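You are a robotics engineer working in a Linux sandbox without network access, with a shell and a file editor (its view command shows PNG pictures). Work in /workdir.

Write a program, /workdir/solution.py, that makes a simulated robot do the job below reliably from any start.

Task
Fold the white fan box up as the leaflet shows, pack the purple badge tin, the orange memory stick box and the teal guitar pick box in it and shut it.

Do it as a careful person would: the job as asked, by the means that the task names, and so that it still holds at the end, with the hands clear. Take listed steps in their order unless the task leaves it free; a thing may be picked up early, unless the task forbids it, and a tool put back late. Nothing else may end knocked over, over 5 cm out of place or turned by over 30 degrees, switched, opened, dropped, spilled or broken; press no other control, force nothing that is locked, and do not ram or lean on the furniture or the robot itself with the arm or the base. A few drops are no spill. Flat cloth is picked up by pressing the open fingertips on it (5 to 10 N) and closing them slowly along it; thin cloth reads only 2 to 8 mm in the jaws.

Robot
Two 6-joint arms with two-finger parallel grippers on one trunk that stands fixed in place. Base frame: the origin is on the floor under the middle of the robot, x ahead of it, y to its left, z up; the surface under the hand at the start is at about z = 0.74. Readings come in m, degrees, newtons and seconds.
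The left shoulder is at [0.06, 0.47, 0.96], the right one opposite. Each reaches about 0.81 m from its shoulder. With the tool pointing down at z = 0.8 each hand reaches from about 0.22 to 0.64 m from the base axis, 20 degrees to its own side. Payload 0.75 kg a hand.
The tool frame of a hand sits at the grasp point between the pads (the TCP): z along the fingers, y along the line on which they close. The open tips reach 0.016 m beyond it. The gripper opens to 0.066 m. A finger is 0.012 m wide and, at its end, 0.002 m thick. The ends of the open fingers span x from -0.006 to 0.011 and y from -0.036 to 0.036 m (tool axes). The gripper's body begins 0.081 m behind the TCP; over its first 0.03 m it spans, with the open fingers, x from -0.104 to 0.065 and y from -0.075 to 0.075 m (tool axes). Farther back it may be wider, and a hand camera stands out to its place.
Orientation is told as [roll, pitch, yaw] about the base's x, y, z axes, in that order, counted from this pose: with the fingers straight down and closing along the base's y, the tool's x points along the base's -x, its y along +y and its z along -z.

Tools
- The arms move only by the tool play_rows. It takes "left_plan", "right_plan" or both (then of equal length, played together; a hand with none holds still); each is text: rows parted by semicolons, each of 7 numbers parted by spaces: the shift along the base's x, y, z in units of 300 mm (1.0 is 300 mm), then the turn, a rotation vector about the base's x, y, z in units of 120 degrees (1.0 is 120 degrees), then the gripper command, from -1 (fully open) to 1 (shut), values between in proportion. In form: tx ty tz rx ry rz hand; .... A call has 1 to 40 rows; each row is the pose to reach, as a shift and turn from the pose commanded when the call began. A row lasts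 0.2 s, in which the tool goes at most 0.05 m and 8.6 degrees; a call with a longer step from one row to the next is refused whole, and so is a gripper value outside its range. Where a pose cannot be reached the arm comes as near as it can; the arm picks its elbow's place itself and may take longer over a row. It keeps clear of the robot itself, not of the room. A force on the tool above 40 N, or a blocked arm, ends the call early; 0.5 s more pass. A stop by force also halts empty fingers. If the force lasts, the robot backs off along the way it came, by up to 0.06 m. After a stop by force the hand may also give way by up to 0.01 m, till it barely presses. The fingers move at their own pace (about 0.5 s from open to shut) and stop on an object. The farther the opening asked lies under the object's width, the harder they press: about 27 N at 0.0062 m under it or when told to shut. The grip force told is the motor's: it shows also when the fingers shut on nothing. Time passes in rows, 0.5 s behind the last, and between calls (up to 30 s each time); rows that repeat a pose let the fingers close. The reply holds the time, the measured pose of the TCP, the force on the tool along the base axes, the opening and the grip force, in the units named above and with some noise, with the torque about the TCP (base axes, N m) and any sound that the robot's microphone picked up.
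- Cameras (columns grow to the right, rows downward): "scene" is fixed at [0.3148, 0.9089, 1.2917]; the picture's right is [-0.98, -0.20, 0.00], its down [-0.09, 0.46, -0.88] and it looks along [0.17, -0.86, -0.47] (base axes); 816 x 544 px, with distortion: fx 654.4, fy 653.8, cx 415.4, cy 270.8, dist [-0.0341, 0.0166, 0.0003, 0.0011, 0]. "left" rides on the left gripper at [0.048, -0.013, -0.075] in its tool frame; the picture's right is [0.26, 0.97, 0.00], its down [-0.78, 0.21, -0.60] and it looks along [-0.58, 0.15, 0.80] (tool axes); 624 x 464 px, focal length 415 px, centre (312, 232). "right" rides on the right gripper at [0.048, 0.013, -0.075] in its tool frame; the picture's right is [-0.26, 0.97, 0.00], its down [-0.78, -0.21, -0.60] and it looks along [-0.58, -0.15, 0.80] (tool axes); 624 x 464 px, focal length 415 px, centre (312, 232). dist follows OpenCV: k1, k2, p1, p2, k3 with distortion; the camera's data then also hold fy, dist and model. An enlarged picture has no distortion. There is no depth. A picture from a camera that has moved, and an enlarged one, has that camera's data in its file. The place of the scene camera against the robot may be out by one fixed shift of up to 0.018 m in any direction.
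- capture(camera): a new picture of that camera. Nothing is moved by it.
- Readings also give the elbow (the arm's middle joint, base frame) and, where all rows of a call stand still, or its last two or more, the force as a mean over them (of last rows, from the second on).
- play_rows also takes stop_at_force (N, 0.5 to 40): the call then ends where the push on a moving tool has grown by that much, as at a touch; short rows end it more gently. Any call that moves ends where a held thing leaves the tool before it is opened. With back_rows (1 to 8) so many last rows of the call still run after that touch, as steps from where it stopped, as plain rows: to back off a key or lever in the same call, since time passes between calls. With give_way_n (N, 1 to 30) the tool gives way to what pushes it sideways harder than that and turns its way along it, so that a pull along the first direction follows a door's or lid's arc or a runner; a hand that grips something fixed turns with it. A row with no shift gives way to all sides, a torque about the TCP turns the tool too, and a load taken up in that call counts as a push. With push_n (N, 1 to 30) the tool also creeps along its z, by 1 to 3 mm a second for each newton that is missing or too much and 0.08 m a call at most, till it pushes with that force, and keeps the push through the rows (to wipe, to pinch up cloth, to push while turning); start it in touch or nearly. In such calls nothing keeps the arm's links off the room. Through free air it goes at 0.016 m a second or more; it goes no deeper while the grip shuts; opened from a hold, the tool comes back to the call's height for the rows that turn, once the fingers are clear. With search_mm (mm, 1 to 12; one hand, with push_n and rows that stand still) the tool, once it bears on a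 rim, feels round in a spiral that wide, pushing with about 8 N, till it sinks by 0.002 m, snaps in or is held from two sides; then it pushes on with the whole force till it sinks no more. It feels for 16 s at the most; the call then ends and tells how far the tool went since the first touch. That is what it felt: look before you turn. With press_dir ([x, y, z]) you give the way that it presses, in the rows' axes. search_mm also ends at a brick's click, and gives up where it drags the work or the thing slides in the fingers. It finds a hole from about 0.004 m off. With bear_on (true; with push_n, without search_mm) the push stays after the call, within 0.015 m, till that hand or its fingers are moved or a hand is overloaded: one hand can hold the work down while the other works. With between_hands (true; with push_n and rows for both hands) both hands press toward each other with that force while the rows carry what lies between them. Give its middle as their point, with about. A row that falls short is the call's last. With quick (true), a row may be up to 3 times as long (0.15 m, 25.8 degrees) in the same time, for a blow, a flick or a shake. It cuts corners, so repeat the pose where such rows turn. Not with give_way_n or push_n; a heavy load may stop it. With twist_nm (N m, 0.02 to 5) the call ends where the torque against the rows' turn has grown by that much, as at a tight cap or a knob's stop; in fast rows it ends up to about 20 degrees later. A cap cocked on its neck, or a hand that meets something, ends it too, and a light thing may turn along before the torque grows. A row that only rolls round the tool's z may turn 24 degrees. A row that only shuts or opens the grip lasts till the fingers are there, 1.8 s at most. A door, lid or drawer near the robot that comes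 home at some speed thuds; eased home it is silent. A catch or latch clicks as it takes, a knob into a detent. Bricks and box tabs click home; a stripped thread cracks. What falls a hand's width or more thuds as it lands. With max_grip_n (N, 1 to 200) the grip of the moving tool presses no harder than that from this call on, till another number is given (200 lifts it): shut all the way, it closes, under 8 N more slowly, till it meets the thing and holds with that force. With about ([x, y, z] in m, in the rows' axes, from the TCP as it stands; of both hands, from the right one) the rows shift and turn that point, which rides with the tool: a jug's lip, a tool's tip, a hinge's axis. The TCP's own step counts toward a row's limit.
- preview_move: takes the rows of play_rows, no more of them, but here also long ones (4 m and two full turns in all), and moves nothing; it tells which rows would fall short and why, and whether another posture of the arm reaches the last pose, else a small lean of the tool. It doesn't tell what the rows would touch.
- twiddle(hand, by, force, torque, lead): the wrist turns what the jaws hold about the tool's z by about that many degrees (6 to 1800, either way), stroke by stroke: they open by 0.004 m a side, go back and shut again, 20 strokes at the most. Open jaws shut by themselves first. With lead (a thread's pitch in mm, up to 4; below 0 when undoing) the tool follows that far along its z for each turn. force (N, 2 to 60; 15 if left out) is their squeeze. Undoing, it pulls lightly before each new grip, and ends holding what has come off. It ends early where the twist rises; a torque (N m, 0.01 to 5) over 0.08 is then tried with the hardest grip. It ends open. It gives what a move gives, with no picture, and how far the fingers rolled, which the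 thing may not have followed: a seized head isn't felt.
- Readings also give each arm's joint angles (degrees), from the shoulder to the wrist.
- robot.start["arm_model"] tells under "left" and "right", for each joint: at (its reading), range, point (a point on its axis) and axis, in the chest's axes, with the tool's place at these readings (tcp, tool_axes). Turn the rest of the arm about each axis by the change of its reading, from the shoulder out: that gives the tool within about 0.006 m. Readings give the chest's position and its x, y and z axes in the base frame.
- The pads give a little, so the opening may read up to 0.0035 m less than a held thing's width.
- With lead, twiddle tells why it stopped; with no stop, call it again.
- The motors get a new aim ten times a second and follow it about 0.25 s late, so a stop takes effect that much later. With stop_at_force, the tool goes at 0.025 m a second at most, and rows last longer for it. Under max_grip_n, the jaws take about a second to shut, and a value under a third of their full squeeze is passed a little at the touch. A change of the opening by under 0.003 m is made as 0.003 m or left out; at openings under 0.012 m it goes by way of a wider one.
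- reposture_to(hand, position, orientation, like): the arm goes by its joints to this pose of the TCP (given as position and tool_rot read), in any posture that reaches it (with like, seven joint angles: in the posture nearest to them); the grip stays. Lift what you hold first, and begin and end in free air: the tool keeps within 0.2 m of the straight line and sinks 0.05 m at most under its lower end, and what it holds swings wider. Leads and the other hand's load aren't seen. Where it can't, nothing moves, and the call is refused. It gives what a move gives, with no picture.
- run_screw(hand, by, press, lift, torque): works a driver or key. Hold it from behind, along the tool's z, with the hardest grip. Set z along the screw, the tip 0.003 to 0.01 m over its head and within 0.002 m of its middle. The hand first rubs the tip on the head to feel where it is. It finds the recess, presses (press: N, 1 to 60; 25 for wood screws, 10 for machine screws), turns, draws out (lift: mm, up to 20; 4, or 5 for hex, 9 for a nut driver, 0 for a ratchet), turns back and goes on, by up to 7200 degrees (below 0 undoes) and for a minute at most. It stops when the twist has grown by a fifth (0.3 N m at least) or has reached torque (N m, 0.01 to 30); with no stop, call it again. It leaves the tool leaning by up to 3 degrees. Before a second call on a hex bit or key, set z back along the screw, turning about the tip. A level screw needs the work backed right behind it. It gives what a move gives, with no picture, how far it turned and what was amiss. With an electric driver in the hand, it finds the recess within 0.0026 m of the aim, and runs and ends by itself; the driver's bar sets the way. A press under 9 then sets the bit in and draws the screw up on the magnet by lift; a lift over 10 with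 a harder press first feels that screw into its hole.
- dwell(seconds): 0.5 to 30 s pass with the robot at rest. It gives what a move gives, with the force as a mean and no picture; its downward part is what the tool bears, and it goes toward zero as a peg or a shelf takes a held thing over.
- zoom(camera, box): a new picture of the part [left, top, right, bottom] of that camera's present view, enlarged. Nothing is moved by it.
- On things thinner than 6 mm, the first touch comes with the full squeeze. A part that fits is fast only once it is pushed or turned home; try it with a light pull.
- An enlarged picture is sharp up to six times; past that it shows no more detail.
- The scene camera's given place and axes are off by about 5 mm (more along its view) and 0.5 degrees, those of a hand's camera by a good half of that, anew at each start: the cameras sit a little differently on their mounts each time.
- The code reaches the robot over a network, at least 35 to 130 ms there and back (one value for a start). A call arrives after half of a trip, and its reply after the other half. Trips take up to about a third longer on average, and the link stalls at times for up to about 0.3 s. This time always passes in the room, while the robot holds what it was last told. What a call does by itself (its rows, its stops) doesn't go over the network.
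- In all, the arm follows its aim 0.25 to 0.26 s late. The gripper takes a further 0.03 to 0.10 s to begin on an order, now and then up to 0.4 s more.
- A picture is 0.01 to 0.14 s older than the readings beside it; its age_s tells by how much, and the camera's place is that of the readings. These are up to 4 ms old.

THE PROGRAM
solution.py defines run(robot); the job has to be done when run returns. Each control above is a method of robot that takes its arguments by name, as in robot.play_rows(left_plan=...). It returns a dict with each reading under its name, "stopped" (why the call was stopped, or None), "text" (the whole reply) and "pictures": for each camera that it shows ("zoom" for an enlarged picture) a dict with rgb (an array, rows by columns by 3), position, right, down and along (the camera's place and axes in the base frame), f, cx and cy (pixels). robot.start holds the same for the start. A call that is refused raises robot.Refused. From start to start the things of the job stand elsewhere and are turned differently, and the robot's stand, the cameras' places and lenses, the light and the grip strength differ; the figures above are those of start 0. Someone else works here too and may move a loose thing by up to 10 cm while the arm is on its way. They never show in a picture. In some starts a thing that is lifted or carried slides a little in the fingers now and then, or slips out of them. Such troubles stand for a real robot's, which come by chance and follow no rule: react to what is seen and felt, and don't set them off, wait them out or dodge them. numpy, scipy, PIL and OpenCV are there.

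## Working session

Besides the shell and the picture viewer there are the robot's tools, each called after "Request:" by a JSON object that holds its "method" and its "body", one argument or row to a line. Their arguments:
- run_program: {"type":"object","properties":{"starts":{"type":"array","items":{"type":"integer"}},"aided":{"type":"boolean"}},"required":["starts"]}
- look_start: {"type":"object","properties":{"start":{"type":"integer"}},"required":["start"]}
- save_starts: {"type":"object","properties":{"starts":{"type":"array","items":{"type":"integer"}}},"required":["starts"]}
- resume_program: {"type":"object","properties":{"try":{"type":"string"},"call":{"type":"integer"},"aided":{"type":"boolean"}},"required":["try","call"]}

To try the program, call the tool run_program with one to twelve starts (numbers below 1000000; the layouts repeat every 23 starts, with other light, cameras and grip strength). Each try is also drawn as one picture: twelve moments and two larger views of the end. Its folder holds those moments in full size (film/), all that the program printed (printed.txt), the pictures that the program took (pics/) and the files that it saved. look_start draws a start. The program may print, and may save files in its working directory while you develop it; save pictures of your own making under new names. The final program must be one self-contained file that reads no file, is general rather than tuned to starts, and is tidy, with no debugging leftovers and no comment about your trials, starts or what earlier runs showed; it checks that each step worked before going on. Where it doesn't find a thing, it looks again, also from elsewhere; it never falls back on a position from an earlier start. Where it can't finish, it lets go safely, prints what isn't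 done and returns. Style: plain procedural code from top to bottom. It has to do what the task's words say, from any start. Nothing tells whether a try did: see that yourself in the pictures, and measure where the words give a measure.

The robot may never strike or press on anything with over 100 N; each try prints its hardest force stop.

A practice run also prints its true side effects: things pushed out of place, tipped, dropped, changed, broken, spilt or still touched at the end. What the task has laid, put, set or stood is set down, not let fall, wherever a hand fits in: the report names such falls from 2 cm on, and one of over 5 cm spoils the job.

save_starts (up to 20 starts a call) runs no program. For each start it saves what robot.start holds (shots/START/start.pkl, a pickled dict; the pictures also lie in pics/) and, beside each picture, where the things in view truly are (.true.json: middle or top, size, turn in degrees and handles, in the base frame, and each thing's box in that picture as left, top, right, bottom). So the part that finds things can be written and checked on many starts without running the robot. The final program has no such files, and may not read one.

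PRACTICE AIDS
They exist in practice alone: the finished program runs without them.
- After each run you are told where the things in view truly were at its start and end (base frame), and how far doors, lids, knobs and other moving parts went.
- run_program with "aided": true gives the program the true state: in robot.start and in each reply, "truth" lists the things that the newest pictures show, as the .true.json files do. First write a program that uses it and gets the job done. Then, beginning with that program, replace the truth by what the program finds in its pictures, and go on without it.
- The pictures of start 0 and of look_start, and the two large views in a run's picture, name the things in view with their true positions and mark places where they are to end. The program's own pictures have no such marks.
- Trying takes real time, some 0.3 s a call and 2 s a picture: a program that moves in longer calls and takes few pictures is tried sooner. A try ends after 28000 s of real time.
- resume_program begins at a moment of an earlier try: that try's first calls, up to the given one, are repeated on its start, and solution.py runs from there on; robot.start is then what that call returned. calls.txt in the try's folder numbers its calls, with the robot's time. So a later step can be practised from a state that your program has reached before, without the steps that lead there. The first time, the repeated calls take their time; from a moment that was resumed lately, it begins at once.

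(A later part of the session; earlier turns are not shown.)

```bash
cd /workdir; cmp solution.py dev/final_127.py && echo same; diff -r src dev/src_127 && echo srcsame; wc -l src/*.py solution.py; cat src/e_goods.py
```

```text
same
srcsame
   426 src/a_arm.py
   420 src/b_card.py
   236 src/c_cal.py
   545 src/d_fold.py
   232 src/e_goods.py
   299 src/f_job.py
    86 src/z_dev.py
  2094 solution.py
  4338 total
# ---------------------------------------------------------------- the goods
# A good's frame: origin in the middle of its underside, x along its length.

GOODS = {'badge tin': (.05, .05, .018), 'memory stick box': (.07, .032, .017), 'pick box': (.052, .038, .017)}
BOARD = .009
# Each good's place u, v in the box, the fingers' heading there (0: closing along v) and the grasps' turns that suit it
SLOTS = {'badge tin': (-.027, -.012, 90, range(0, 360, 30)), 'memory stick box': (0, .039, 0, (0, 180)),
         'pick box': (.032, -.012, 90, (0, 180))}


def solid(name):
    """Corner points of a good."""
    length, width, height = GOODS[name]
    if length == width:
        return np.array([(width / 2 * cos(a), width / 2 * sin(a), z) for a in range(0, 360, 10) for z in (0, height)])
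    return corners((-length / 2, length / 2), (-width / 2, width / 2), (0, height))


def colours(view, vivid=1.0):
    """Masks of what has the colour of each good, at least this vividly, and of the board and the table."""
    r, g, b = np.log(cv2.GaussianBlur(view['rgb'].astype(np.float32), (0, 0), 1) + 12).transpose(2, 0, 1)
    red, blue = r - g, b - g
    return {'badge tin': (blue > .27 * vivid) & (blue > red + .05 * vivid),
            'memory stick box': (red > np.clip(-.5 * blue, .55 * vivid, .55)) & (blue < -.2 * vivid) & (r > 4.3),
            'pick box': (red < -.38 * vivid) & (np.abs(blue) < .17),
            'board': (red > .1) & (blue < -.05),
            'table': (red > -.42) & (red + blue < -.12) & (red < .05) & (blue > -.45)}


def on_plane(view, px, z):
    C = view_pose(view)
    rays = pixel_rays(view, C, np.asarray(px, float))
    return C[:3, 3] + rays * ((z - C[2, 3]) / np.minimum(rays[:, 2], -.05))[:, None]


def fit_outline(view, name, px, z):
    """Pose of a good, resting at height z, whose outline matches the hull of these pixels; and the misfit in mm.
    Its sides may be too dark to show their colour."""
    C = view_pose(view)
    ways = np.array([(cos(a), sin(a)) for a in range(0, 360, 10)])
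    extreme = px[(px @ ways.T).argmax(0)]
    blocked = cv2.dilate(np.pad(view['hidden'][1:-1, 1:-1], 1, constant_values=1), square(7))
    whole = blocked[extreme[:, 1], extreme[:, 0]] == 0
    middle = on_plane(view, [extreme.mean(0)], z + .012)[0]
    per_mm = view['f'] / project(view, C, middle[None])[1][0] / 1000

    def at(x):
        return pose([middle[0] + x[0] / 1000, middle[1] + x[1] / 1000, z], rot(UP, x[2]))

    def misfit(x):
        model = project(view, C, apply(at(x), solid(name)))[0] @ ways.T
        seen, top, sides = (extreme * ways).sum(1) + .5, model[1::2].max(0), model.max(0)
        return np.r_[(np.maximum(seen - sides, 0) + whole * np.minimum(seen - top, 0)) / per_mm, x[:2] * .02]
    fits = [least_squares(misfit, [0, 0, yaw], loss='soft_l1', max_nfev=25) for yaw in (1, 46, 91, 136)]
    best = min(fits, key=lambda r: r.cost)
    return at(best.x), np.sqrt((best.fun ** 2).sum() / whole.sum()) if whole.mean() > .4 else np.inf


def candidates(view, name, vivid):
    """For the largest patches of a good's colour: the good's pose if it is that patch, and the misfit."""
    masks = colours(view, vivid)
    mask = cv2.morphologyEx((masks[name] & (view['hidden'] == 0)).astype(np.uint8), cv2.MORPH_OPEN, square(2))
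    reach = int(.012 * view['f'] / (view_pose(view)[2, 3] - TABLE - .02))
    _, labels, stats, _ = cv2.connectedComponentsWithStats(cv2.dilate(mask, square(reach)))
    for label in 1 + np.argsort(-stats[1:, cv2.CC_STAT_AREA])[:4]:
        px = np.argwhere((labels == label) & (mask > 0))[:, ::-1]
        x, y, _ = on_plane(view, [px.mean(0)], TABLE + .02)[0]
        if len(px) < 150 or not (.2 < x < .8 and abs(y) < .7):
            continue
        hull = cv2.fillConvexPoly(np.zeros_like(mask), cv2.convexHull(px.astype(np.int32)), 1)
        around = (cv2.dilate(hull, square(2 * reach)) > hull) & (view['hidden'] == 0)
        on_board = masks['board'][around].sum() > .5 * around.sum()
        yield fit_outline(view, name, px, TABLE + (THICK if on_card([x, y, TABLE]) else BOARD * on_board))


def locate(view, name, near, within=.03):
    """The pose of a good in this picture, or None. Bright light pales its colour, so paler patches are tried too,
    but these have to fit its outline more closely and to lie near the place given."""
    best, least = None, 4
    for vivid, doubt in ((1, 1), (.8, 1.6), (.62, 2)):
        for T, misfit in candidates(view, name, vivid):
            print('m%.1f' % misfit, end=' ')  # DEV
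            if misfit * doubt < least and (vivid == 1 or np.linalg.norm(T[:2, 3] - near) < within):
                best, least = T, misfit * doubt
            if least < 1.5:
                return best
    return best


def on_card(point):
    u, v, _ = apply(inv(BOX['pose']), point)
    return abs(u) < .085 and -.06 < v < .27


def find_good(name, last=None):
    """Look for a good where it was last seen, then over the rest of the table."""
    spots = [(.42, -.13), (.4, .1), (.42, -.28), (.37, .33), (.55, -.1), (.55, .15), (.33, -.1)]
    looks = ([] if last is None else [(last[:2, 3], .25, .04)]) + [(spot, .34, 0) for spot in spots]
    for aside, wider in ((0, 0), (70, .13)):
        for spot, distance, within in looks:
            h = 'left' if spot[1] > .05 else 'right'
            make_way(h)
            T = locate(overview(h, np.r_[spot, TABLE + .01], distance, aside), name, spot, within + wider)
            if T is not None:
                good_error(name, T)  # DEV
                return T
    raise Stuck('the %s was not found' % name)


def make_way(h):
    """Park the other hand, if it is near the middle."""
    other = HANDS[h == 'left']
    if abs(aim(other)[1, 3]) < .33 or aim(other)[2, 3] < .95:
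        park(other)


def grasp(turn, tilt, sway=0):
    """Tool pose in a good's frame; at turn 0 the fingers close across its width."""
    R = rot(UP, turn) @ rot([1, 0, 0], sway) @ rot([0, 1, 0], tilt) @ DOWN
    return pose([0, 0, .0055 + .004 * abs(sin(tilt)) + .01 * abs(sin(sway))] - R @ [.0025, 0, TIP], R)


def easiest(h, options):
    """Of a dict of tool poses, the joint room and key of the one that the arm takes most easily."""
    rated = [(min(joint_room(h, q), joint_room(h, ik(h, lifted(T, .07), q)), 15), np.abs(q - ARM[h]['q']).max(), key)
             for key, T in options.items() for q in postures(h, T) if q[4] > 0]
    return max(rated, default=(-99, 0, None), key=lambda r: r[0] - r[1] / 60)[::2]


def plan_packing(name, T):
    """The left hand's grasp of a good and the tool pose, in the box frame, in which it sets it down; or None."""
    u, v, closing, turns = SLOTS[name]
    room, turn = easiest('left', {turn: T @ grasp(turn, 0) for turn in turns})
    slots = {spin: pose([u, v, THICK]) @ grasp(spin, 0) for spin in (closing, closing + 180)}
    _, spin = easiest('left', {spin: BOX['pose'] @ S for spin, S in slots.items()})
    return (grasp(turn, 0), slots[spin]) if room > 3 else None


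def free_spot():
    """A bare spot of the table that both hands reach."""
    make_way('left')
    view = overview('left', np.array([.34, .09, TABLE]), .33)
    bare = np.pad(colours(view)['table'] & (view['hidden'] == 0), 1)
    disc = np.array([(r * cos(a), r * sin(a), 0) for r in (.012, .028, .046) for a in range(0, 360, 12)])
    spots = [np.array([x, y, TABLE]) for x in np.arange(.3, .41, .02) for y in np.arange(0, .2, .015)]
    for spot in sorted(spots, key=lambda p: np.linalg.norm(p - shoulder('right'))):
        px, _ = project(view, view_pose(view), spot + disc)
        px = np.clip(px + 1.5, 0, np.array(bare.shape[::-1]) - 1).astype(int)
        if np.hypot(*(spot - shoulder('left'))[:2]) < .53 and bare[px[:, 1], px[:, 0]].mean() > .97:
            return spot
    raise Stuck('there is no bare spot between the hands')


def plan_relay(name, T, spot):
    """The hand and grasp that take a good from where it lies, and the tool pose in which they set it on this spot."""
    length, width, _ = GOODS[name]
    turns = range(0, 360, 30 if length == width else 90 if length < .055 else 180)
    for sway, steepest in ((0, 25), (0, 33), (8, 33), (15, 33), (15, 41)):
        rated = []
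        for h in HANDS:
            for tilt in (t for t in (0, 15, -15, 25, -25, 33, -33, 41, -41) if abs(t) <= steepest):
                goals = {spin: pose(spot) @ grasp(spin, tilt) for spin in range(0, 360, 20)}
                here, turn = easiest(h, {(turn, s): T @ grasp(turn, tilt, s) for turn in turns for s in {sway, -sway}})
                there, spin = easiest(h, goals)
                if min(here, there) > 2:
                    rated.append((min(here, there) - abs(tilt), h, grasp(turn[0], tilt, turn[1]), goals[spin]))
        if rated:
            return max(rated, key=lambda r: r[0])[1:]
    raise Stuck('the %s is out of reach' % name)


def take(h, name, T, G):
    """Look at a good again from close by and pick it up with this grasp. False if the hand is empty."""
    make_way(h)
    travel(h, choose(h, [[T @ G @ pose([0, 0, -.06]), T @ G]])[1], OPEN, .06)
    seen = locate(look(h), name, T[:2, 3])
    for aside in (.035, -.035):
        if seen is None:
            with suppress(Stuck):
                move(h, [T @ G @ pose([.02, aside, -.12])])
                seen = locate(look(h), name, T[:2, 3])
    if seen is None or apart(seen, T)[0] > .03:
        return False
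    good_error(name, seen)  # DEV
    length, width, _ = GOODS[name]
    turn = (heading((inv(T) @ seen)[:, 0]) + 90) % 180 - 90
    if abs(turn) > 25 and length != width:
        return False
    T = pose(seen[:3, 3], T[:3, :3] @ rot(UP, turn * (length != width)))
    across_it = length if abs(G[0, 1]) > .7 else width
    move(h, [T @ G @ pose([0, 0, -back]) for back in (.05, .035, .018, 0)], min(across_it + .022, OPEN), step=.012)
    settle(h, .0015)
    move(h, [T @ G] * 7, 0, max_grip_n=10)
    say('took %s' % name, h)  # DEV
    if abs(opening(h) + .001 - across_it) > .006 or STATE['reply'][h + '_grip_force'] < 3:
        release(h)
        return False
    ARM[h].update(load=[apply(inv(G), solid(name) * [1.15, 1.15, 1])], taken=T @ G)
    move(h, [lifted(T @ G, .02), lifted(T @ G, .06)], step=.015)
    return True


def release(h):
    move(h, [aim(h)] * 3, min(opening(h) + .009, OPEN))
    move(h, [aim(h) @ pose([0, 0, -.025]), lifted(aim(h), .07)], step=.015)
    ARM[h]['load'] = []


def go_over(h, T):
    travel(h, choose(h, [[lifted(T, .06), T]])[1], clear=.06)


def set_down(h, T):
    """Lower what the hand holds, if it is still there, until the tool is at this pose, and let go."""
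    if opening(h) > .02:
        move(h, [lifted(T, .02), lifted(T, .005)], step=.012)
        settle(h, .0015)
        move(h, [T] * 3, push=-1.5 * UP)
        say('set', h)  # DEV
    release(h)


def put_back(h):
    go_over(h, ARM[h]['taken'])
    set_down(h, ARM[h]['taken'])


def is_packed(name, T):
    u, v, _ = apply(inv(BOX['pose']) @ T, solid(name)).T
    return np.abs(u).max() < .068 and v.min() > -.047 and v.max() < .063
```

```bash
cd /workdir; cat src/f_job.py; cat src/z_dev.py; cat dev/m1.py dev/m2.py dev/ed.py dev/build.py
```

```text
# ---------------------------------------------------------------- the job

# Working places of the box, chosen for the arms' reach
FOR_SIDES, FOR_WINGS = (.41, .343, -110), (.35, .365, -110)
FOR_FRONT, FOR_LID = (.40, .39, 170, (-.14, -.24)), (.385, .185, -18, (.05, .4))
TO_TABS = (.40, .38, -150), (.40, .37, -110), (.395, .225, -90)


def angle(*names):
    return sum(BOX['angles'][name] for name in names)


def do(step, *args, **options):
    """Do a step; if the box turns out to lie elsewhere, find it and begin the step again."""
    for _ in range(4):
        try:
            result = step(*args, **options)
            BOX['confirmed'] = False
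            return result
        except Moved:
            print('MOVED')  # DEV
            before = BOX['pose']
            survey(*BOX.get('last survey', ()))
            BOX['confirmed'] = apart(before, BOX['pose'])[0] < .008
    raise Stuck('the box keeps moving')


def lay_out():
    """Bring the flat blank to where its sides are folded. While it is turned, the wing that is pushed stays well on the
    table and off the ledge."""
    def to_turn():
        return (FOR_SIDES[2] - heading(BOX['pose'][:, 0]) + 180) % 360 - 180
    height = .0025
    for _ in range(24):
        before = to_turn()
        turn = np.clip(before, -45, 45) * (abs(before) > 4)
        spot = place(*FOR_SIDES)[:3, 3] + BOX['pose'][:3, 3] - nudged(turn)[:3, 3]
        wing = BOX['pose'][:3, :2] @ [np.sign(turn) * .135, .18]
        spot -= STATE['ledge'][0] * max(.14 - off_ledge(spot + wing), 0)
        spot[0] = max(spot[0], .33 - wing[0])
        if np.linalg.norm(spot - BOX['pose'][:3, 3]) > (.025 if turn else .012):
            drag('left', spot)
            survey()
        elif turn:
            free = do(nudge, 'left', turn, height)
            survey()
            height += .0009 if not free else -.0007 if (before - to_turn()) / turn < .4 else 0
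        else:
            return
        say('brought %.1f' % (height * 1000))  # DEV
    raise Stuck('the flat box does not move')


def bring(spot, within=.014):
    """Carry the box to where the next folds are made."""
    goal = station(*spot)
    for _ in range(6):
        distance, turn = apart(BOX['pose'], goal)
        if distance < within and turn < 350 * within:
            return
        if ARM['right']['push'].any() or lowest('right', ARM['right']['q']) < .05:
            let_go('right')
            park('right')
        do(carry, 'left', between(BOX['pose'], goal, min(1, 100 / max(turn, 1))))
        survey()
        say('brought')  # DEV
    raise Stuck('the box does not move')


def keep_hold():
    """See that the right hand holds the lid down on the table."""
    if ARM['right'].get('lost') or not ARM['right']['push'].any() or force('right')[2] < 6:
        let_go('right')
        hold_lid()


def raise_side(name, ears):
    """Pinch a side wall again and again, until it stays upright: only then do its ears fit under the front wall.
    Bending it right over splays them a little."""
    right_over = 0
    for _ in range(12):
        before = angle(name)
        if right_over >= (3 if before > 86.5 else 7):
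            break
        do(pinch, 'left', name, 165, most=42 if before > 50 else 38)
        if before > 50:
            right_over += 1
            BOX['angles'].update({ear: min(angle(ear) - 2, -6) for ear in ears})
        survey([(name, before - 8, min(before + 55, 105))], EDGES[name][1] / 2000)
    if angle(name) < 78:
        raise Stuck('a side wall does not stay up')


def raise_sides():
    lay_out()
    for side in 'LR':
        raise_side('side' + side, ('front_ear' + side, 'back_ear' + side))


def fold_ears():
    bring(FOR_FRONT)
    survey([(name, -30, 10) for name in PANELS if 'ear' in name])
    do(calibrate_right)
    for name in ('back_earL', 'back_earR', 'front_earL', 'front_earR'):
        for _ in range(3):
            if angle(name) > 74:
                break
            keep_hold()
            do(fold_ear, 'left', name, 165)
            survey([(name, angle(name) - 5, 100)], *np.sign(PANELS[name][3][0]) * .04)
        if angle(name) < 68:
            raise Stuck('an ear does not stay in')


def crease_front():
    """Bend the three creases of the front wall beforehand, so that it rolls over where it should."""
    for _ in range(5):
        if angle('top', 'inner') > 42:
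            break
        keep_hold()
        do(pinch, 'left', 'inner', 88)
        survey([('inner', angle('inner') - 5, 70)], v=-.1)
        BOX['angles'].update(top=.22 * angle('top', 'inner'), inner=.78 * angle('top', 'inner'))
    keep_hold()
    do(bend_strip, 'left')
    BOX['angles']['inner'] = 45
    survey([('top', 10, 50)], v=-.1)
    for _ in range(5):
        if angle('front') > 33:
            break
        keep_hold()
        do(pinch, 'left', 'front', 76)
        survey([('front', angle('front') - 5, 60)], v=-.08)


def fold_front():
    """Roll the front wall over the ears and press its tabs home. It springs open again if they have not caught."""
    sprung = [dict(front=f, top=t, inner=i) for f in range(36, 63, 3)
              for t, i in ((27, 44), (30, 52), (33, 61), (37, 70))]
    for _ in range(6):
        bring(FOR_FRONT, .025)
        keep_hold()
        seated = STATE['clicked'] = False
        if do(roll_front):
            let_go('right')
            park('right')
            haul([place(*spot) for spot in TO_TABS])
            seated = seat_tabs()
            park('right')
            haul([place(*FOR_WINGS)])
        unclamp()
        if not seated:
            BOX['angles'].update(dict.fromkeys(HELD_BY_FRONT, 85), **WALL_SPRUNG)
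            likeliest(survey([('front', 50, 50)]), [WALL_ROLLED] + sprung)
        if seated or angle('front') > 80:
            BOX['angles'].update(dict.fromkeys(HELD_BY_FRONT, 89), **WALL_ROLLED)
            survey()
            return
    raise Stuck('the front wall does not stay rolled')


def pack(name):
    """The left hand sets a good in the box. If it cannot take it from straight above, it is first brought nearer."""
    T = None
    for _ in range(10):
        T = find_good(name, T)
        if is_packed(name, T):
            return
        bring(FOR_WINGS)
        plan = plan_packing(name, T)
        h, G, goal = ('left', *plan) if plan else plan_relay(name, T, free_spot())
        if not take(h, name, T, G):
            continue
        go_over(h, BOX['pose'] @ goal if plan else goal)
        try:
            if plan:
                refresh(h, .3)
                goal = BOX['pose'] @ goal
            set_down(h, goal)
            T = goal @ inv(G)
        except Moved:
            put_back(h)
            survey()
    raise Stuck('the %s does not get into the box' % name)


def fold_wings():
    make_way('left')
    bring(FOR_WINGS)
    for name in ('wingL', 'wingR'):
        for _ in range(9):
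            before = angle(name)
            if before > 87:
                break
            do(pinch, 'left', name, 170, .18)
            survey([(name, before - 5, min(before + 55, 105))], EDGES[name][1] / 2000, .18)
        if angle(name) < 80:
            raise Stuck('a wing does not stay up')


def fold_tuck():
    bring(FOR_LID)
    for _ in range(7):
        before = angle('tuck')
        if before > 56:
            break
        do(pinch, 'left', 'tuck', 85 if before < 38 else 104, most=30 if before < 38 else 34)
        survey([('tuck', before - 5, 80)], v=.2)
    if angle('tuck') < 45:
        raise Stuck('the tuck does not stay bent')


def raise_lid():
    for _ in range(3):
        do(lift_lid)
        views = survey([('back', angle('back'), angle('back'))], v=.1)
        likeliest(views, [dict(back=b, lid=l) for b in range(0, 40, 3) for l in range(2, 33, 3)])
        if angle('back') > 17:
            return
    raise Stuck('the lid does not stay raised')


def lid_lies(may_lie=True):
    """Look whether the lid lies on the box or has sprung up again."""
    park('right')
    lying = [dict(back=b, lid=a, tuck=180 - a) for b in (89, 85) for a in range(90, 74, -3)]
    sprung = [dict(back=b, lid=a, tuck=t) for b in range(20, 60, 3) for a in range(32, 51, 3) for t in (15, 40, 65)]
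    likeliest(sight([0, 0, .02], ['back'], shapes=[LID_SHUT] * may_lie + [LID_SPRUNG]), lying * may_lie + sprung)
    BOX['last survey'] = [('back', angle('back'), angle('back'))], 0, 0
    return angle('back', 'lid') > 150


def shut():
    for _ in range(3):
        make_way('right')
        shift = do(steady)
        if angle('back', 'lid') < 10:
            raise_lid()
        STATE['shift'] = shift; save('sL')  # DEV
        shut_lid(shift)
        if lid_lies() and lid_lies(may_lie=press_lid()):
            return
    raise Stuck('the lid is not shut')


def get_ready():
    find_ledge()
    for h in HANDS:
        resync(h)
        park(h)
    for _ in range(3):
        find_blank()
        with suppress(Moved):
            calibrate('left', (-.08, .12))
            park('left')
            calibrate_scene()
            return
    raise Stuck('the box is not seen clearly')


def pack_goods():
    for name in GOODS:
        pack(name)


def stand_clear():
    """Set down and let go of whatever is held, and take both hands out of the way."""
    for h in HANDS:
        with suppress(Stuck, STATE['robot'].Refused):
            if ARM[h]['load']:
                put_back(h)
        with suppress(Stuck, STATE['robot'].Refused):
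            move(h, [aim(h)] * 3, min(opening(h) + .012, OPEN))
            move(h, [lifted(aim(h), .05)])
    for h in HANDS:
        with suppress(Stuck, STATE['robot'].Refused):
            park(h)


STEPS = [get_ready, raise_sides, fold_ears, crease_front, fold_front, pack_goods, fold_wings, fold_tuck, shut]


def job(robot, first=0):
    for i, step in enumerate(STEPS):
        if i < first:  # DEV
            continue  # DEV
        try:
            step()
            say('== ' + step.__name__); save('t%d' % (i + 1))  # DEV
        except Exception as why:
            left_over = ', '.join(s.__name__.replace('_', ' ') for s in STEPS[i:])
            print('Stopped: %s. Not done: %s.' % (str(why) or 'the box is not where it was seen', left_over))
            import traceback, sys; traceback.print_exc(file=sys.stdout); save('tX')  # DEV
            break
    else:
        print('The box is folded, packed and shut.')
    stand_clear()


import pickle,re
np.set_printoptions(precision=2,suppress=True,linewidth=200)
VIEWS=[];LOG=[];LAST={};CALLS=[]
def save_log():pickle.dump((LOG,ARM),open('log.pkl','wb'));pickle.dump(CALLS,open('calls.pkl','wb'))
NAMES={'left side':'sideL','right side':'sideR','left front ear':'front_earL','right front ear':'front_earR','left back ear':'back_earL','right back ear':'back_earR','front wall':'front','wall top':'top','inner wall':'inner','back wall':'back','lid':'lid','left lid wing':'wingL','right lid wing':'wingR'}
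SHORT={'sideL':'sL','sideR':'sR','front_earL':'feL','front_earR':'feR','back_earL':'beL','back_earR':'beR','front':'F','top':'T','inner':'I','back':'B','lid':'Lid','wingL':'wL','wingR':'wR','tuck':'tk'}
def true_state(tr=None):
    tr=tr or STATE['reply'].get('truth') or [];B=None;a={};tilt=0
    for t in tr:
        if t['name']=='white fan box':B=pose(t['centre'][:2]+[t['centre'][2]-.0015],rot(UP,t['yaw']));tilt=t['tilt']
        elif 'now' in t and t['name'].startswith('white fan box'):a[NAMES.get(t['name'][14:],'tuck')]=t['now']
    return B,a,tilt
def fmt(a):return ' '.join('%s=%.0f'%(SHORT[k],a[k]) for k in SHORT if k in a)
def yaw_of(B):return np.degrees(np.arctan2(B[1,0],B[0,0]))
def say(tag='',h=None,off=(0,0,TIP)):
    B,a,tilt=true_state();r=STATE['reply']
    s='%s t%.0f'%(tag,r['time_s'])
    if B is not None and not h:s+=' box %.0f %.0f %.0f%s %s'%(B[0,3]*1000,B[1,3]*1000,yaw_of(B),' tilt %s'%tilt if tilt else '',fmt({k:x for k,x in a.items() if abs(x-LAST.get(k,0))>1.1}));LAST.update({k:x for k,x in a.items() if abs(x-LAST.get(k,0))>1.1})
    if h:s+=' '+fmt({k:x for k,x in a.items() if abs(x-BOX['angles'].get(k,0))>4 and (k in('back','lid','tuck') or BOX['angles']['tuck']<5)})
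    if h and B is not None:s+=' @%s%s'%((apply(inv(BOX['pose']),B[:3,3])[:2]*1000).round(),' TILT %s'%tilt if tilt else '')
    if h:s+=' | tip %s err %s F %s gap %.0f/%.0fN'%((apply(inv(BOX['pose'])@tool(h),off)*1000).round(),(inv(BOX['pose'])[:3,:3]@(apply(tool(h),off)-apply(aim(h),off))*1000).round(),(BOX['pose'][:3,:3].T@force(h)).round(0),opening(h)*1000,r[h+'_grip_force'])
    s=re.sub(r'\[ +','[',re.sub(r'\. *','  ',s) if 0 else re.sub(r' +',' ',re.sub(r'\.(?!\d)','',s)))
    print(s)
def ncall():return STATE['robot']._n-1+STATE.get('n0',0)
def save(name='state'):
    STATE['nsaved']=ncall()
    STATE['scene']={**STATE['scene'],'rgb':np.zeros(STATE['scene']['rgb'].shape,'u1')}
    pickle.dump((ARM,BOX,SEEN,{k:v for k,v in STATE.items() if k not in('robot','reply')}),open(name+'.pkl','wb'))
    print('SAVED',name,'call',ncall())
def save_views():
    pickle.dump((VIEWS,ARM,SEEN,BOX),open('views.pkl','wb'))
def keep_view(w):
    VIEWS.append(({k:v for k,v in w.items() if k not in('channels','rgb')}|{'hidden':cv2.imencode('.png',w['hidden'].astype('u1'))[1],'call':(ncall(),STATE['robot']._n-1),'seen':dict(SEEN)},dict(BOX['angles']),BOX['pose'],STATE['reply'].get('truth')))
def load(robot,blob):
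    import base64,zlib
    a,b,s,st=pickle.loads(zlib.decompress(base64.b64decode(blob)))
    for h in HANDS:ARM[h].update(a[h])
    for h in HANDS:ARM[h].setdefault('push',np.zeros(3));ARM[h].setdefault('load',[])
    STATE['clicked']=False
    STATE['ledge']=(np.array([1.,0,0]),.82)
    BOX.update(b);SEEN.update(s);STATE.update(st);STATE.update(robot=robot,reply=robot.start,n0=st.get('nsaved',38))
def overlay(view,name=None):
    C=inv(BOX['pose'])@view_pose(view);im=view['rgb'][...,::-1].copy();im[view['hidden']>0]//=2
    sm,n,kind=visible_edges(view,C,BOX['angles'],SAMPLES);px,_=project(view,C,model_points(sm,BOX['angles']))
    for p,k in zip(px,kind):cv2.circle(im,tuple((p*16).astype(int)),18,(0,0,255) if k else (255,255,0),-1,cv2.LINE_AA,4)
    if name:cv2.imwrite('o_%03d_%s.png'%(ncall(),name),im)
    return im
def snap(r=.2,v=0):return look_from_afar(apply(BOX['pose'],[0,v,.04]),r)
def compare(tag,names=()):
    B,a,tilt=true_state();s=tag+' '+fmt({k:BOX['angles'][k] for k in names})
    if B is not None:
        e=inv(B)@BOX['pose'];s+=' |pe %.0f %.0f %.1f'%(e[0,3]*1000,e[1,3]*1000,yaw_of(e))
        bad={k:x for k,x in a.items() if abs(x-BOX['angles'][k])>2.5}
        if bad:s+=' TRUE '+' '.join('%s=%.0f(%.0f)'%(SHORT[k],x,BOX['angles'][k]) for k,x in bad.items())
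    print(s)
def run(robot):
    if BLOB:load(robot,BLOB)
    else:set_up(robot)
    import sys,traceback
    out=sys.stdout;sys.stdout=open('log.txt','w',buffering=1)
    try:main(robot)
    except Exception:traceback.print_exc(file=sys.stdout)
    finally:
        save();save_views();save_log();sys.stdout.close();sys.stdout=out
        L=open('log.txt').read().split('\n')[:-2]
        print('\n'.join(l[:170] for l in (L[-STATE['tail']:] if STATE.get('tail') else [l for l in L if l.startswith(('Stopped','The box is'))] or L[-6:])))

def body_gap(ql,qr,gl=.03,gr=.03):
    from scipy.spatial import cKDTree
    def cloud(h,q,g):
        out=[];rng=np.random.default_rng(0)
        for b in arm_bodies(h,q,g):
            i=rng.integers(0,len(b),(600,3));w=rng.dirichlet([.4]*3,600);out.append(np.vstack([b,(b[i]*w[...,None]).sum(1)]))
        return np.vstack(out)
    return cKDTree(cloud('left',ql,gl)).query(cloud('right',qr,gr))[0].min()

def rewind(n,hs=('left',)):
    STATE['n0']=n
    for h in hs:ARM[h].update(q=joints(h),sent=read_pose(h),lost=True,push=np.zeros(3),gap=opening(h))
def trace(tag,h,side,names=('front','top','inner'),frame=None):
    B,a,tilt=true_state();F=frame if frame is not None else crease_frame('front')
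    p=apply(inv(F)@tool(h),[0,-side*opening(h)/2,TIP])*1000;f=F[:3,:3].T@force(h)
    print(tag,' '.join('%s=%.0f'%(SHORT[k],a[k]) for k in names if k in a),'tip %.1f %.1f lean %.0f gap %.1f/%.0f F %.0f %.0f'%(p[0],p[2],np.degrees(np.arcsin((inv(F)@tool(h))[0,2])),opening(h)*1000,STATE['reply'][h+'_grip_force'],f[0],f[2]))
def good_error(name,T):
    t=[t for t in STATE['reply'].get('truth') or [] if t['name'].endswith(name)]
    print(name[:5],(T[:3,3]*1000).round(),*([((T[:2,3]-t[0]['centre'][:2])*1000).round(),'%.0f'%((yaw_of(T)-t[0]['yaw']+90)%180-90)] if t else []))
def main(robot):
    job(robot)
def main(robot):
    STATE['tail']=9
    job(robot,8)
def edit(f, pairs):
    p='/workdir/src/'+f; s=open(p).read()
    for a,b in pairs:
        assert s.count(a)==1,(f,s.count(a),a)
        s=s.replace(a,b)
    open(p,'w').write(s)

import sys,glob,base64,zlib
# build.py experiment.py [state.pkl]
s=''.join(open(f).read() for f in sorted(glob.glob('/workdir/src/*.py')))
if len(sys.argv)>2:s+='\nBLOB=%r\n'%base64.b64encode(zlib.compress(open(glob.glob(sys.argv[2])[0],'rb').read()))
else:s+='\nBLOB=None\n'
s+=open(sys.argv[1]).read()
compile(s,'solution.py','exec');open('/workdir/solution.py','w').write(s)
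```

```bash
cd /workdir; cat src/a_arm.py
```

```text
"""Fold the fan box from its flat blank, pack three goods in it and shut it.

The blank is modelled as panels joined by creases. The model is fitted to the edges in the cameras' pictures, first to
calibrate the arms and then after every fold, to see where the box lies and how far each crease has sprung back.
Lengths are in metres and angles in degrees; a pose is a 4 x 4 matrix; h names a hand and q its joint angles.
"""
import re
from contextlib import suppress

import numpy as np
import cv2
from scipy.optimize import least_squares
from scipy.spatial.transform import Rotation

UP = np.array([0.0, 0.0, 1.0])
DOWN = np.diag([-1.0, 1.0, -1.0])
HANDS = ('left', 'right')
TABLE = 0.74
OPEN = 0.066
TIP = 0.016
BAR = (.175, .834)  # front and top of the robot's bar that carries the shoulders
JOINTS = [0, 1, 3, 4, 5, 6]
SOFTNESS = np.array([.9, .26, .25, 1.0, .9, 4.0])  # degrees that each joint gives under 1 N m
FELT_SOFTNESS = np.array([.65, .28, .21, .73, .25, 2.3])  # the same, under 1 N m of the force reading
STATE = {}
ARM = {h: {} for h in HANDS}


class Stuck(Exception):
    """A step could not be done."""


class Moved(Exception):
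    """A thing is not where it was last seen."""


# ---------------------------------------------------------------- poses

def sin(deg):
    return np.sin(np.radians(deg))


def cos(deg):
    return np.cos(np.radians(deg))


def unit(v):
    return np.asarray(v, float) / np.linalg.norm(v)


def exp(w):
    return cv2.Rodrigues(np.asarray(w, float))[0]


def log(R):
    return Rotation.from_matrix(R).as_rotvec()


def rot(axis, deg):
    return exp(unit(axis) * np.radians(deg))


def pose(p=(0, 0, 0), R=np.eye(3)):
    T = np.eye(4)
    T[:3, :3], T[:3, 3] = R, p
    return T


def inv(T):
    return pose(-T[:3, :3].T @ T[:3, 3], T[:3, :3].T)


def apply(T, X):
    return np.asarray(X, float) @ T[:3, :3].T + T[:3, 3]


def turn_about(point, axis, deg):
    R = rot(axis, deg)
    return pose(np.asarray(point, float) - R @ point, R)


def between(A, B, t):
    return pose(A[:3, 3] + (B[:3, 3] - A[:3, 3]) * t, exp(log(B[:3, :3] @ A[:3, :3].T) * t) @ A[:3, :3])


def lifted(T, height):
    return pose(height * UP) @ T


def heading(v):
    return np.degrees(np.arctan2(v[1], v[0]))


def apart(A, B):
    """Distance and angle in degrees between two poses."""
    return np.linalg.norm(A[:3, 3] - B[:3, 3]), np.degrees(np.linalg.norm(log(A[:3, :3] @ B[:3, :3].T)))


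def axes(z, y):
    """Tool orientation with the fingers along z, closing along y."""
    z = unit(z)
    y = unit(np.asarray(y, float) - z * np.dot(y, z))
    return np.column_stack([np.cross(y, z), y, z])


# ---------------------------------------------------------------- arms

def chain(h, q):
    """Tool pose, Jacobian and joint places for joint angles q."""
    m = ARM[h]
    T, turns, points = m['chest'], [], []
    for axis, point, angle in zip(m['axis'], m['point'], q - m['at']):
        turns.append(T[:3, :3] @ axis)
        points.append(T[:3, :3] @ point + T[:3, 3])
        R = exp(axis * np.radians(angle))
        T = T @ pose(point - R @ point, R)
    T = T @ m['tool']
    turns, points = np.array(turns), np.array(points)
    return T, np.vstack([np.cross(turns, T[:3, 3] - points).T, turns.T]), points


def fk(h, q):
    return chain(h, q)[0]


def ik(h, T, q):
    """Joint angles near q for tool pose T, or None."""
    q = np.array(q, float)
    for _ in range(40):
        F, J, _ = chain(h, q)
        e = np.r_[T[:3, 3] - F[:3, 3], cv2.Rodrigues(T[:3, :3] @ F[:3, :3].T)[0].ravel()]
        if np.abs(e).max() < 2e-5:
            return q
        d = np.degrees(np.linalg.solve(J.T @ J + 1e-6 * np.eye(6), J.T @ e))
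        q += d * min(1, 25 / np.abs(d).max())
    return None


def joint_room(h, q):
    """Degrees left to the nearest joint limit or singular posture; below 0 if q is not usable."""
    if q is None:
        return -99.0
    low, high = ARM[h]['range'].T
    return min((q - low - 6).min(), (high - 6 - q).min(), q[2] - 22, 158 - q[2], abs(q[4]) - 8)


def postures(h, T):
    """The usable elbow-up joint angles for tool pose T."""
    found = []
    wrist = T[:3, 3] - .2 * T[:3, 2] - shoulder(h)
    if not .12 < np.linalg.norm(wrist) < .59:
        return found
    waist = heading(wrist) * ARM[h]['axis'][0][2]
    for roll in (-90, 90):
        q = ik(h, T, [waist, 25, 90, 0, 60, roll])
        if q is not None:
            break
    if q is not None:
        for flip in (q, q * [1, 1, 1, 1, -1, 1] + [0, 0, 0, 180, 0, 180]):
            flip = (flip + 180) % 360 - 180
            if joint_room(h, flip) > 0:
                found.append(flip)
    return found


def weight_torque(h, q):
    """The torque of the arm's own weight on each joint."""
    T, J, points = chain(h, q)
    masses = ((1, .8, (points[1] + points[2]) / 2), (2, .6, (points[2] + points[4]) / 2),
              (4, .9, points[4] + .08 * T[:3, 2]), (5, .1, points[4] + .09 * T[:3, 2] - .07 * T[:3, 0]))
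    return np.array([sum(np.cross(c - points[j], -9.81 * m * UP) @ J[3:, j] for k, m, c in masses if k >= j)
                     for j in range(6)])


def servo_error(h, q):
    """Per joint, in degrees: how far it sags under the arm's weight, and how far friction makes it trail."""
    g = weight_torque(h, q)
    return g * [0, -.11, -.11, .3, -.15, -4], np.array([.18, .27 + .07 * abs(g[1]), .38, .18, .22, .15])


def read_pose(h):
    r = STATE['reply']
    return pose(r[h + '_position'], Rotation.from_euler('xyz', r[h + '_tool_rot'], degrees=True).as_matrix() @ DOWN)


def read_joints(h):
    q = np.array(STATE['reply'][h + '_joint angles'])[JOINTS]
    fine = ik(h, read_pose(h), q)
    return q if fine is None or np.abs(fine - q).max() > .5 else fine


def joints(h):
    """The true joint angles: those read, with the calibrated offsets."""
    return read_joints(h) + ARM[h]['offset']


def tool(h):
    return fk(h, joints(h))


def aim(h):
    """The tool pose in which the last plan ended."""
    return fk(h, ARM[h]['q'])


def force(h):
    return np.array(STATE['reply'].get(h + '_mean force', STATE['reply'][h + '_ft_force']))


def opening(h):
    return STATE['reply'][h + '_finger_gap']


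def felt_command(h):
    """The command under which the arm would be where it is and bear the load that it feels."""
    q, reply = read_joints(h), STATE['reply']
    torques = chain(h, q)[1].T @ np.r_[reply[h + '_ft_force'], reply[h + '_wrist_torque']]
    return fk(h, q + servo_error(h, q)[0] - FELT_SOFTNESS * torques)


def set_up(robot):
    start = robot.start
    STATE.update(robot=robot, reply=start, scene=start['pictures']['scene'], clicked=False)
    for h in HANDS:
        m = start['arm_model'][h]
        ARM[h].update({k: np.array(m[k], float)[JOINTS] for k in ('at', 'range', 'point', 'axis')})
        ARM[h].update(chest=pose(start['chest position'], np.array(start['chest axes']).T),
                      tool=pose(m['tcp'], exp(log(np.array(m['tool_axes']).T))),
                      offset=np.zeros(6), gap=OPEN, push=np.zeros(3), load=[])
        ARM[h]['axis'] /= np.linalg.norm(ARM[h]['axis'], axis=1)[:, None]
        ARM[h]['q'] = read_joints(h)
        ARM[h]['sent'] = felt_command(h)


def send(plans, **options):
    """Play rows given as commanded poses and openings. False if the call ended early."""
    rows = {}
    for h, plan in plans.items():
        last = ARM[h]['sent']
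        rows[h + '_plan'] = ';'.join(' '.join('%.6f' % x for x in np.r_[
            (T[:3, 3] - last[:3, 3]) / .3, np.degrees(log(T[:3, :3] @ last[:3, :3].T)) / 120,
            np.clip(1 - 2 * gap / OPEN, -1, 1)]) for T, gap in plan)
    reply = STATE['reply'] = STATE['robot'].play_rows(**rows, **options)
    ended = bool(reply['stopped']) or 'out of reach' in reply['text']
    STATE['clicked'] |= 'click' in reply['text']
    for h, plan in plans.items():
        ARM[h]['sent'], ARM[h]['gap'] = plan[-1]
    for h in HANDS:
        # A stop makes the robot drop both hands' commands; so does an overload, which shows only in the lost push.
        sent, felt, here = ARM[h]['sent'], felt_command(h), read_pose(h)
        slack = apart(felt, sent)[0] > .018 and apart(felt, here)[0] < .5 * apart(sent, here)[0]
        if reply['stopped'] or (ended and h in plans) or (slack and ARM[h]['push'][2] < -5):
            if not ended: print('SILENT', h, (1000 * (felt_command(h) - ARM[h]['sent'])[:3, 3]).round())  # DEV
            ARM[h].update(sent=felt, q=joints(h), push=np.zeros(3), lost=True)
    CALLS.append((ncall(), {h: (ARM[h]['sent'], read_pose(h), force(h)) for h in HANDS}, reply['text'], list(plans), options))  # DEV
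    for l in reply['text'].split('\n'):  # DEV
        if not l.startswith(('stopped', 'left', 'right', 'chest', 'time', 'stops so')):  # DEV
            print('TEXT', l[:150])  # DEV
    if ended:  # DEV
        print('ENDED', str(reply['stopped'])[:STATE.get('verb', 70)])  # DEV
    return not ended


def play(plans, push=(0, 0, 0), despite='held thing left', **options):
    """Take the hands through lists of (true joint angles, opening), making up for sag and friction. With push the
    commands lie so far beyond that the fingertips press with that force on what they touch. After the kind of stop
    named in despite, such as that for card which springs off the fingers, the plan is taken up again, four times at
    most. False if it ended early."""
    count = max(len(p) for p in plans.values())
    commands = {h: [(ARM[h]['sent'], ARM[h]['gap'])] * count for h in HANDS}
    for h, plan in plans.items():
        press = np.array(push.get(h, (0, 0, 0)) if isinstance(push, dict) else push, float)
        before, way = (ARM[h]['q'], ARM[h].get('way', 0)) if ARM[h]['push'].any() else (joints(h), np.zeros(6))
        commands[h] = []
        for i, (q, gap) in enumerate(plan + plan[-1:] * (count - len(plan))):
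            if np.abs(q - before).max() > 1e-3:
                way = np.clip((q - before) / .06, -1, 1)
            sag, friction = servo_error(h, q)
            T, J, _ = chain(h, q)
            load = ARM[h]['push'] + (press - ARM[h]['push']) * min((i + 1) / min(count, 3), 1)
            give = SOFTNESS * (J.T @ np.r_[load, np.cross(T[:3, 2] * TIP, load)])
            commands[h].append((fk(h, q - ARM[h]['offset'] + sag + way * friction + give), gap))
            before = q
        ARM[h].update(q=before, way=way, push=press)
    goal = {h: {k: ARM[h][k] for k in ('q', 'push')} for h in HANDS}
    at, moving, carry_on = 0, list(plans), 4
    while at < count:
        rows, steps = {h: [] for h in moving}, []
        for i in range(at, count):
            last = {h: rows[h][-1][0] if rows[h] else ARM[h]['sent'] for h in moving}
            n = max(int(max(np.divide(apart(last[h], commands[h][i][0]), (.05, 8.6))) / .97) + 1 for h in moving)
            if len(steps) + n > 40:
                break
            steps += [i] * n
            for h in moving:
                rows[h] += [(between(last[h], commands[h][i][0], (k + 1) / n), commands[h][i][1]) for k in range(n)]
        if send(rows, **options):
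            at = steps[-1] + 1
        elif carry_on and re.search(despite, STATE['reply']['stopped'] or ''):
            row = re.search(r'row (\d+)', STATE['reply']['stopped'])
            at, carry_on = steps[min(max(int(row[1]) - 2, 0), len(steps) - 1)] if row else steps[-1], carry_on - 1
            moving = [h for h in HANDS if h in plans or goal[h]['push'].any()]
        else:
            return False
    for h in moving:
        ARM[h].update(goal[h])
    return True


def line(h, poses, gap=None, step=.03, turn=6.5, start=None):
    """A plan along straight lines through these tool poses."""
    q = ARM[h]['q'] if start is None else start
    A, plan = fk(h, q), []
    for B in poses:
        n = int(max(np.divide(apart(A, B), (step, turn))) + .999) or 1
        for i in range(n):
            q = ik(h, between(A, B, (i + 1) / n), q)
            if joint_room(h, q) < -4:
                raise Stuck('the %s arm does not reach' % h)
            plan.append((q, ARM[h]['gap'] if gap is None else gap))
        A = B
    return plan


def swing(h, goal, gap=None, start=None):
    """A plan straight through joint space."""
    q = ARM[h]['q'] if start is None else start
    way = [fk(h, q + (goal - q) * t) for t in np.linspace(0, 1, 9)]
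    n = int(8 * max(max(np.divide(apart(A, B), (.04, 8))) for A, B in zip(way, way[1:]))) + 1
    return [(q + (goal - q) * (i + 1) / n, ARM[h]['gap'] if gap is None else gap) for i in range(n)]


def move(h, poses, gap=None, step=.03, turn=6.5, **options):
    return play({h: line(h, poses, gap, step, turn)}, **options)


def grip(h, gap, **options):
    return send({h: [(ARM[h]['sent'], gap)]}, **options)


def settle(h, tolerance=.0007, tries=3):
    """Nudge the command until the hand is where it is meant to be."""
    for _ in range(tries):
        off = ARM[h]['q'] - joints(h)
        if np.linalg.norm(apply(aim(h), TIP * UP) - apply(tool(h), TIP * UP)) < tolerance and np.abs(off).max() < .6:
            return
        sag, friction = servo_error(h, ARM[h]['q'])
        rest = read_joints(h) + sag
        lead = ik(h, ARM[h]['sent'], rest) - rest
        way = np.sign(off) * (np.abs(off) > .04)
        lead = np.where(way == 0, lead, way * np.maximum(way * lead, .85 * friction) + off)
        send({h: [(fk(h, rest + lead), ARM[h]['gap'])]})


def resync(h):
    """Make the commanded pose known again by giving it outright, in free air."""
    T = felt_command(h)
    turn = Rotation.from_matrix(T[:3, :3] @ DOWN).as_euler('xyz', degrees=True)
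    STATE['reply'] = STATE['robot'].reposture_to(hand=h, position=T[:3, 3].tolist(), orientation=turn.tolist(),
                                                 like=STATE['reply'][h + '_joint angles'])
    ARM[h].update(sent=T, q=joints(h), lost=False)


def shoulder(h):
    return apply(ARM[h]['chest'], ARM[h]['point'][1])


def lowest(h, q):
    """Height of the hand's lowest part over the table."""
    return np.vstack(arm_bodies(h, q, ARM[h]['gap'])[:6])[:, 2].min() - TABLE


def off_bar(h, q):
    """How far the hand keeps from the robot's bar."""
    return np.linalg.norm(np.maximum(np.vstack(arm_bodies(h, q, OPEN)[:6])[:, ::2] - BAR, 0), axis=1).min()


def room_along(h, q, poses):
    """The least joint room on the way through these poses, less something for wide swings of the wrist."""
    try:
        way = np.array([q] + [p for p, _ in line(h, poses, step=.04, turn=10, start=q)])
    except Stuck:
        return -99.0
    return min(min(joint_room(h, p) for p in way), 25) - max(np.abs(np.diff(way, axis=0)).max(initial=0) - 20, 0)


def choose(h, options):
    """Of several lists of poses, the one that the arm follows best: its index and first joint angles."""
    rated = [(room_along(h, q, poses[1:]), -np.abs(q - ARM[h]['q']).max(), i, q)
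             for i, poses in enumerate(options) for q in postures(h, poses[0])]
    if not rated or max(r[0] for r in rated) < -3:
        raise Stuck('the %s arm does not reach' % h)
    STATE['room'] = max(rated, key=lambda r: r[0] + r[1] / 30)[0]  # DEV
    return max(rated, key=lambda r: r[0] + r[1] / 30)[2:]


def way_over(h, goal, clear):
    """Joint angles above the hand and above the goal, between which the hand stays this high over the table."""
    for extra in (0, .04, .08, .12, .16, .2):
        ends = [ik(h, lifted(fk(h, q), max(clear + extra - lowest(h, q), 0)), q) for q in (ARM[h]['q'], goal)]
        if ends[0] is not None and ends[1] is not None and min(
                lowest(h, ends[0] + (ends[1] - ends[0]) * t) for t in np.linspace(0, 1, 12)) > clear - .015:
            return ends
    raise Stuck('the %s arm finds no way' % h)


def travel(h, goal, gap=None, clear=.1):
    """Go to these joint angles over the top of the work, and check that the hand has arrived."""
    clear = max(clear, model_points(SAMPLES, BOX['angles'])[:, 2].max() + .025)
    for higher in (0, .02, .05):
        here, there = way_over(h, goal, clear + higher)
        plan = line(h, [fk(h, here)], step=.04) + swing(h, there, gap, here)
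        if ARM[h].get('lost'):
            if not play({h: plan}):
                continue
            resync(h)
            plan = []
        arrived = play({h: plan + line(h, [fk(h, goal)], gap, start=there)})
        LOG.append((h, ARM[h]['q'], joints(h), ARM[h]['way']))  # DEV
        if arrived and apart(tool(h), aim(h))[0] < .013:
            return
        print('NOT THERE', h, '%.0f' % (1000 * apart(tool(h), aim(h))[0]))  # DEV
        ARM[h]['lost'] = True
    raise Stuck('the %s arm is blocked' % h)
```

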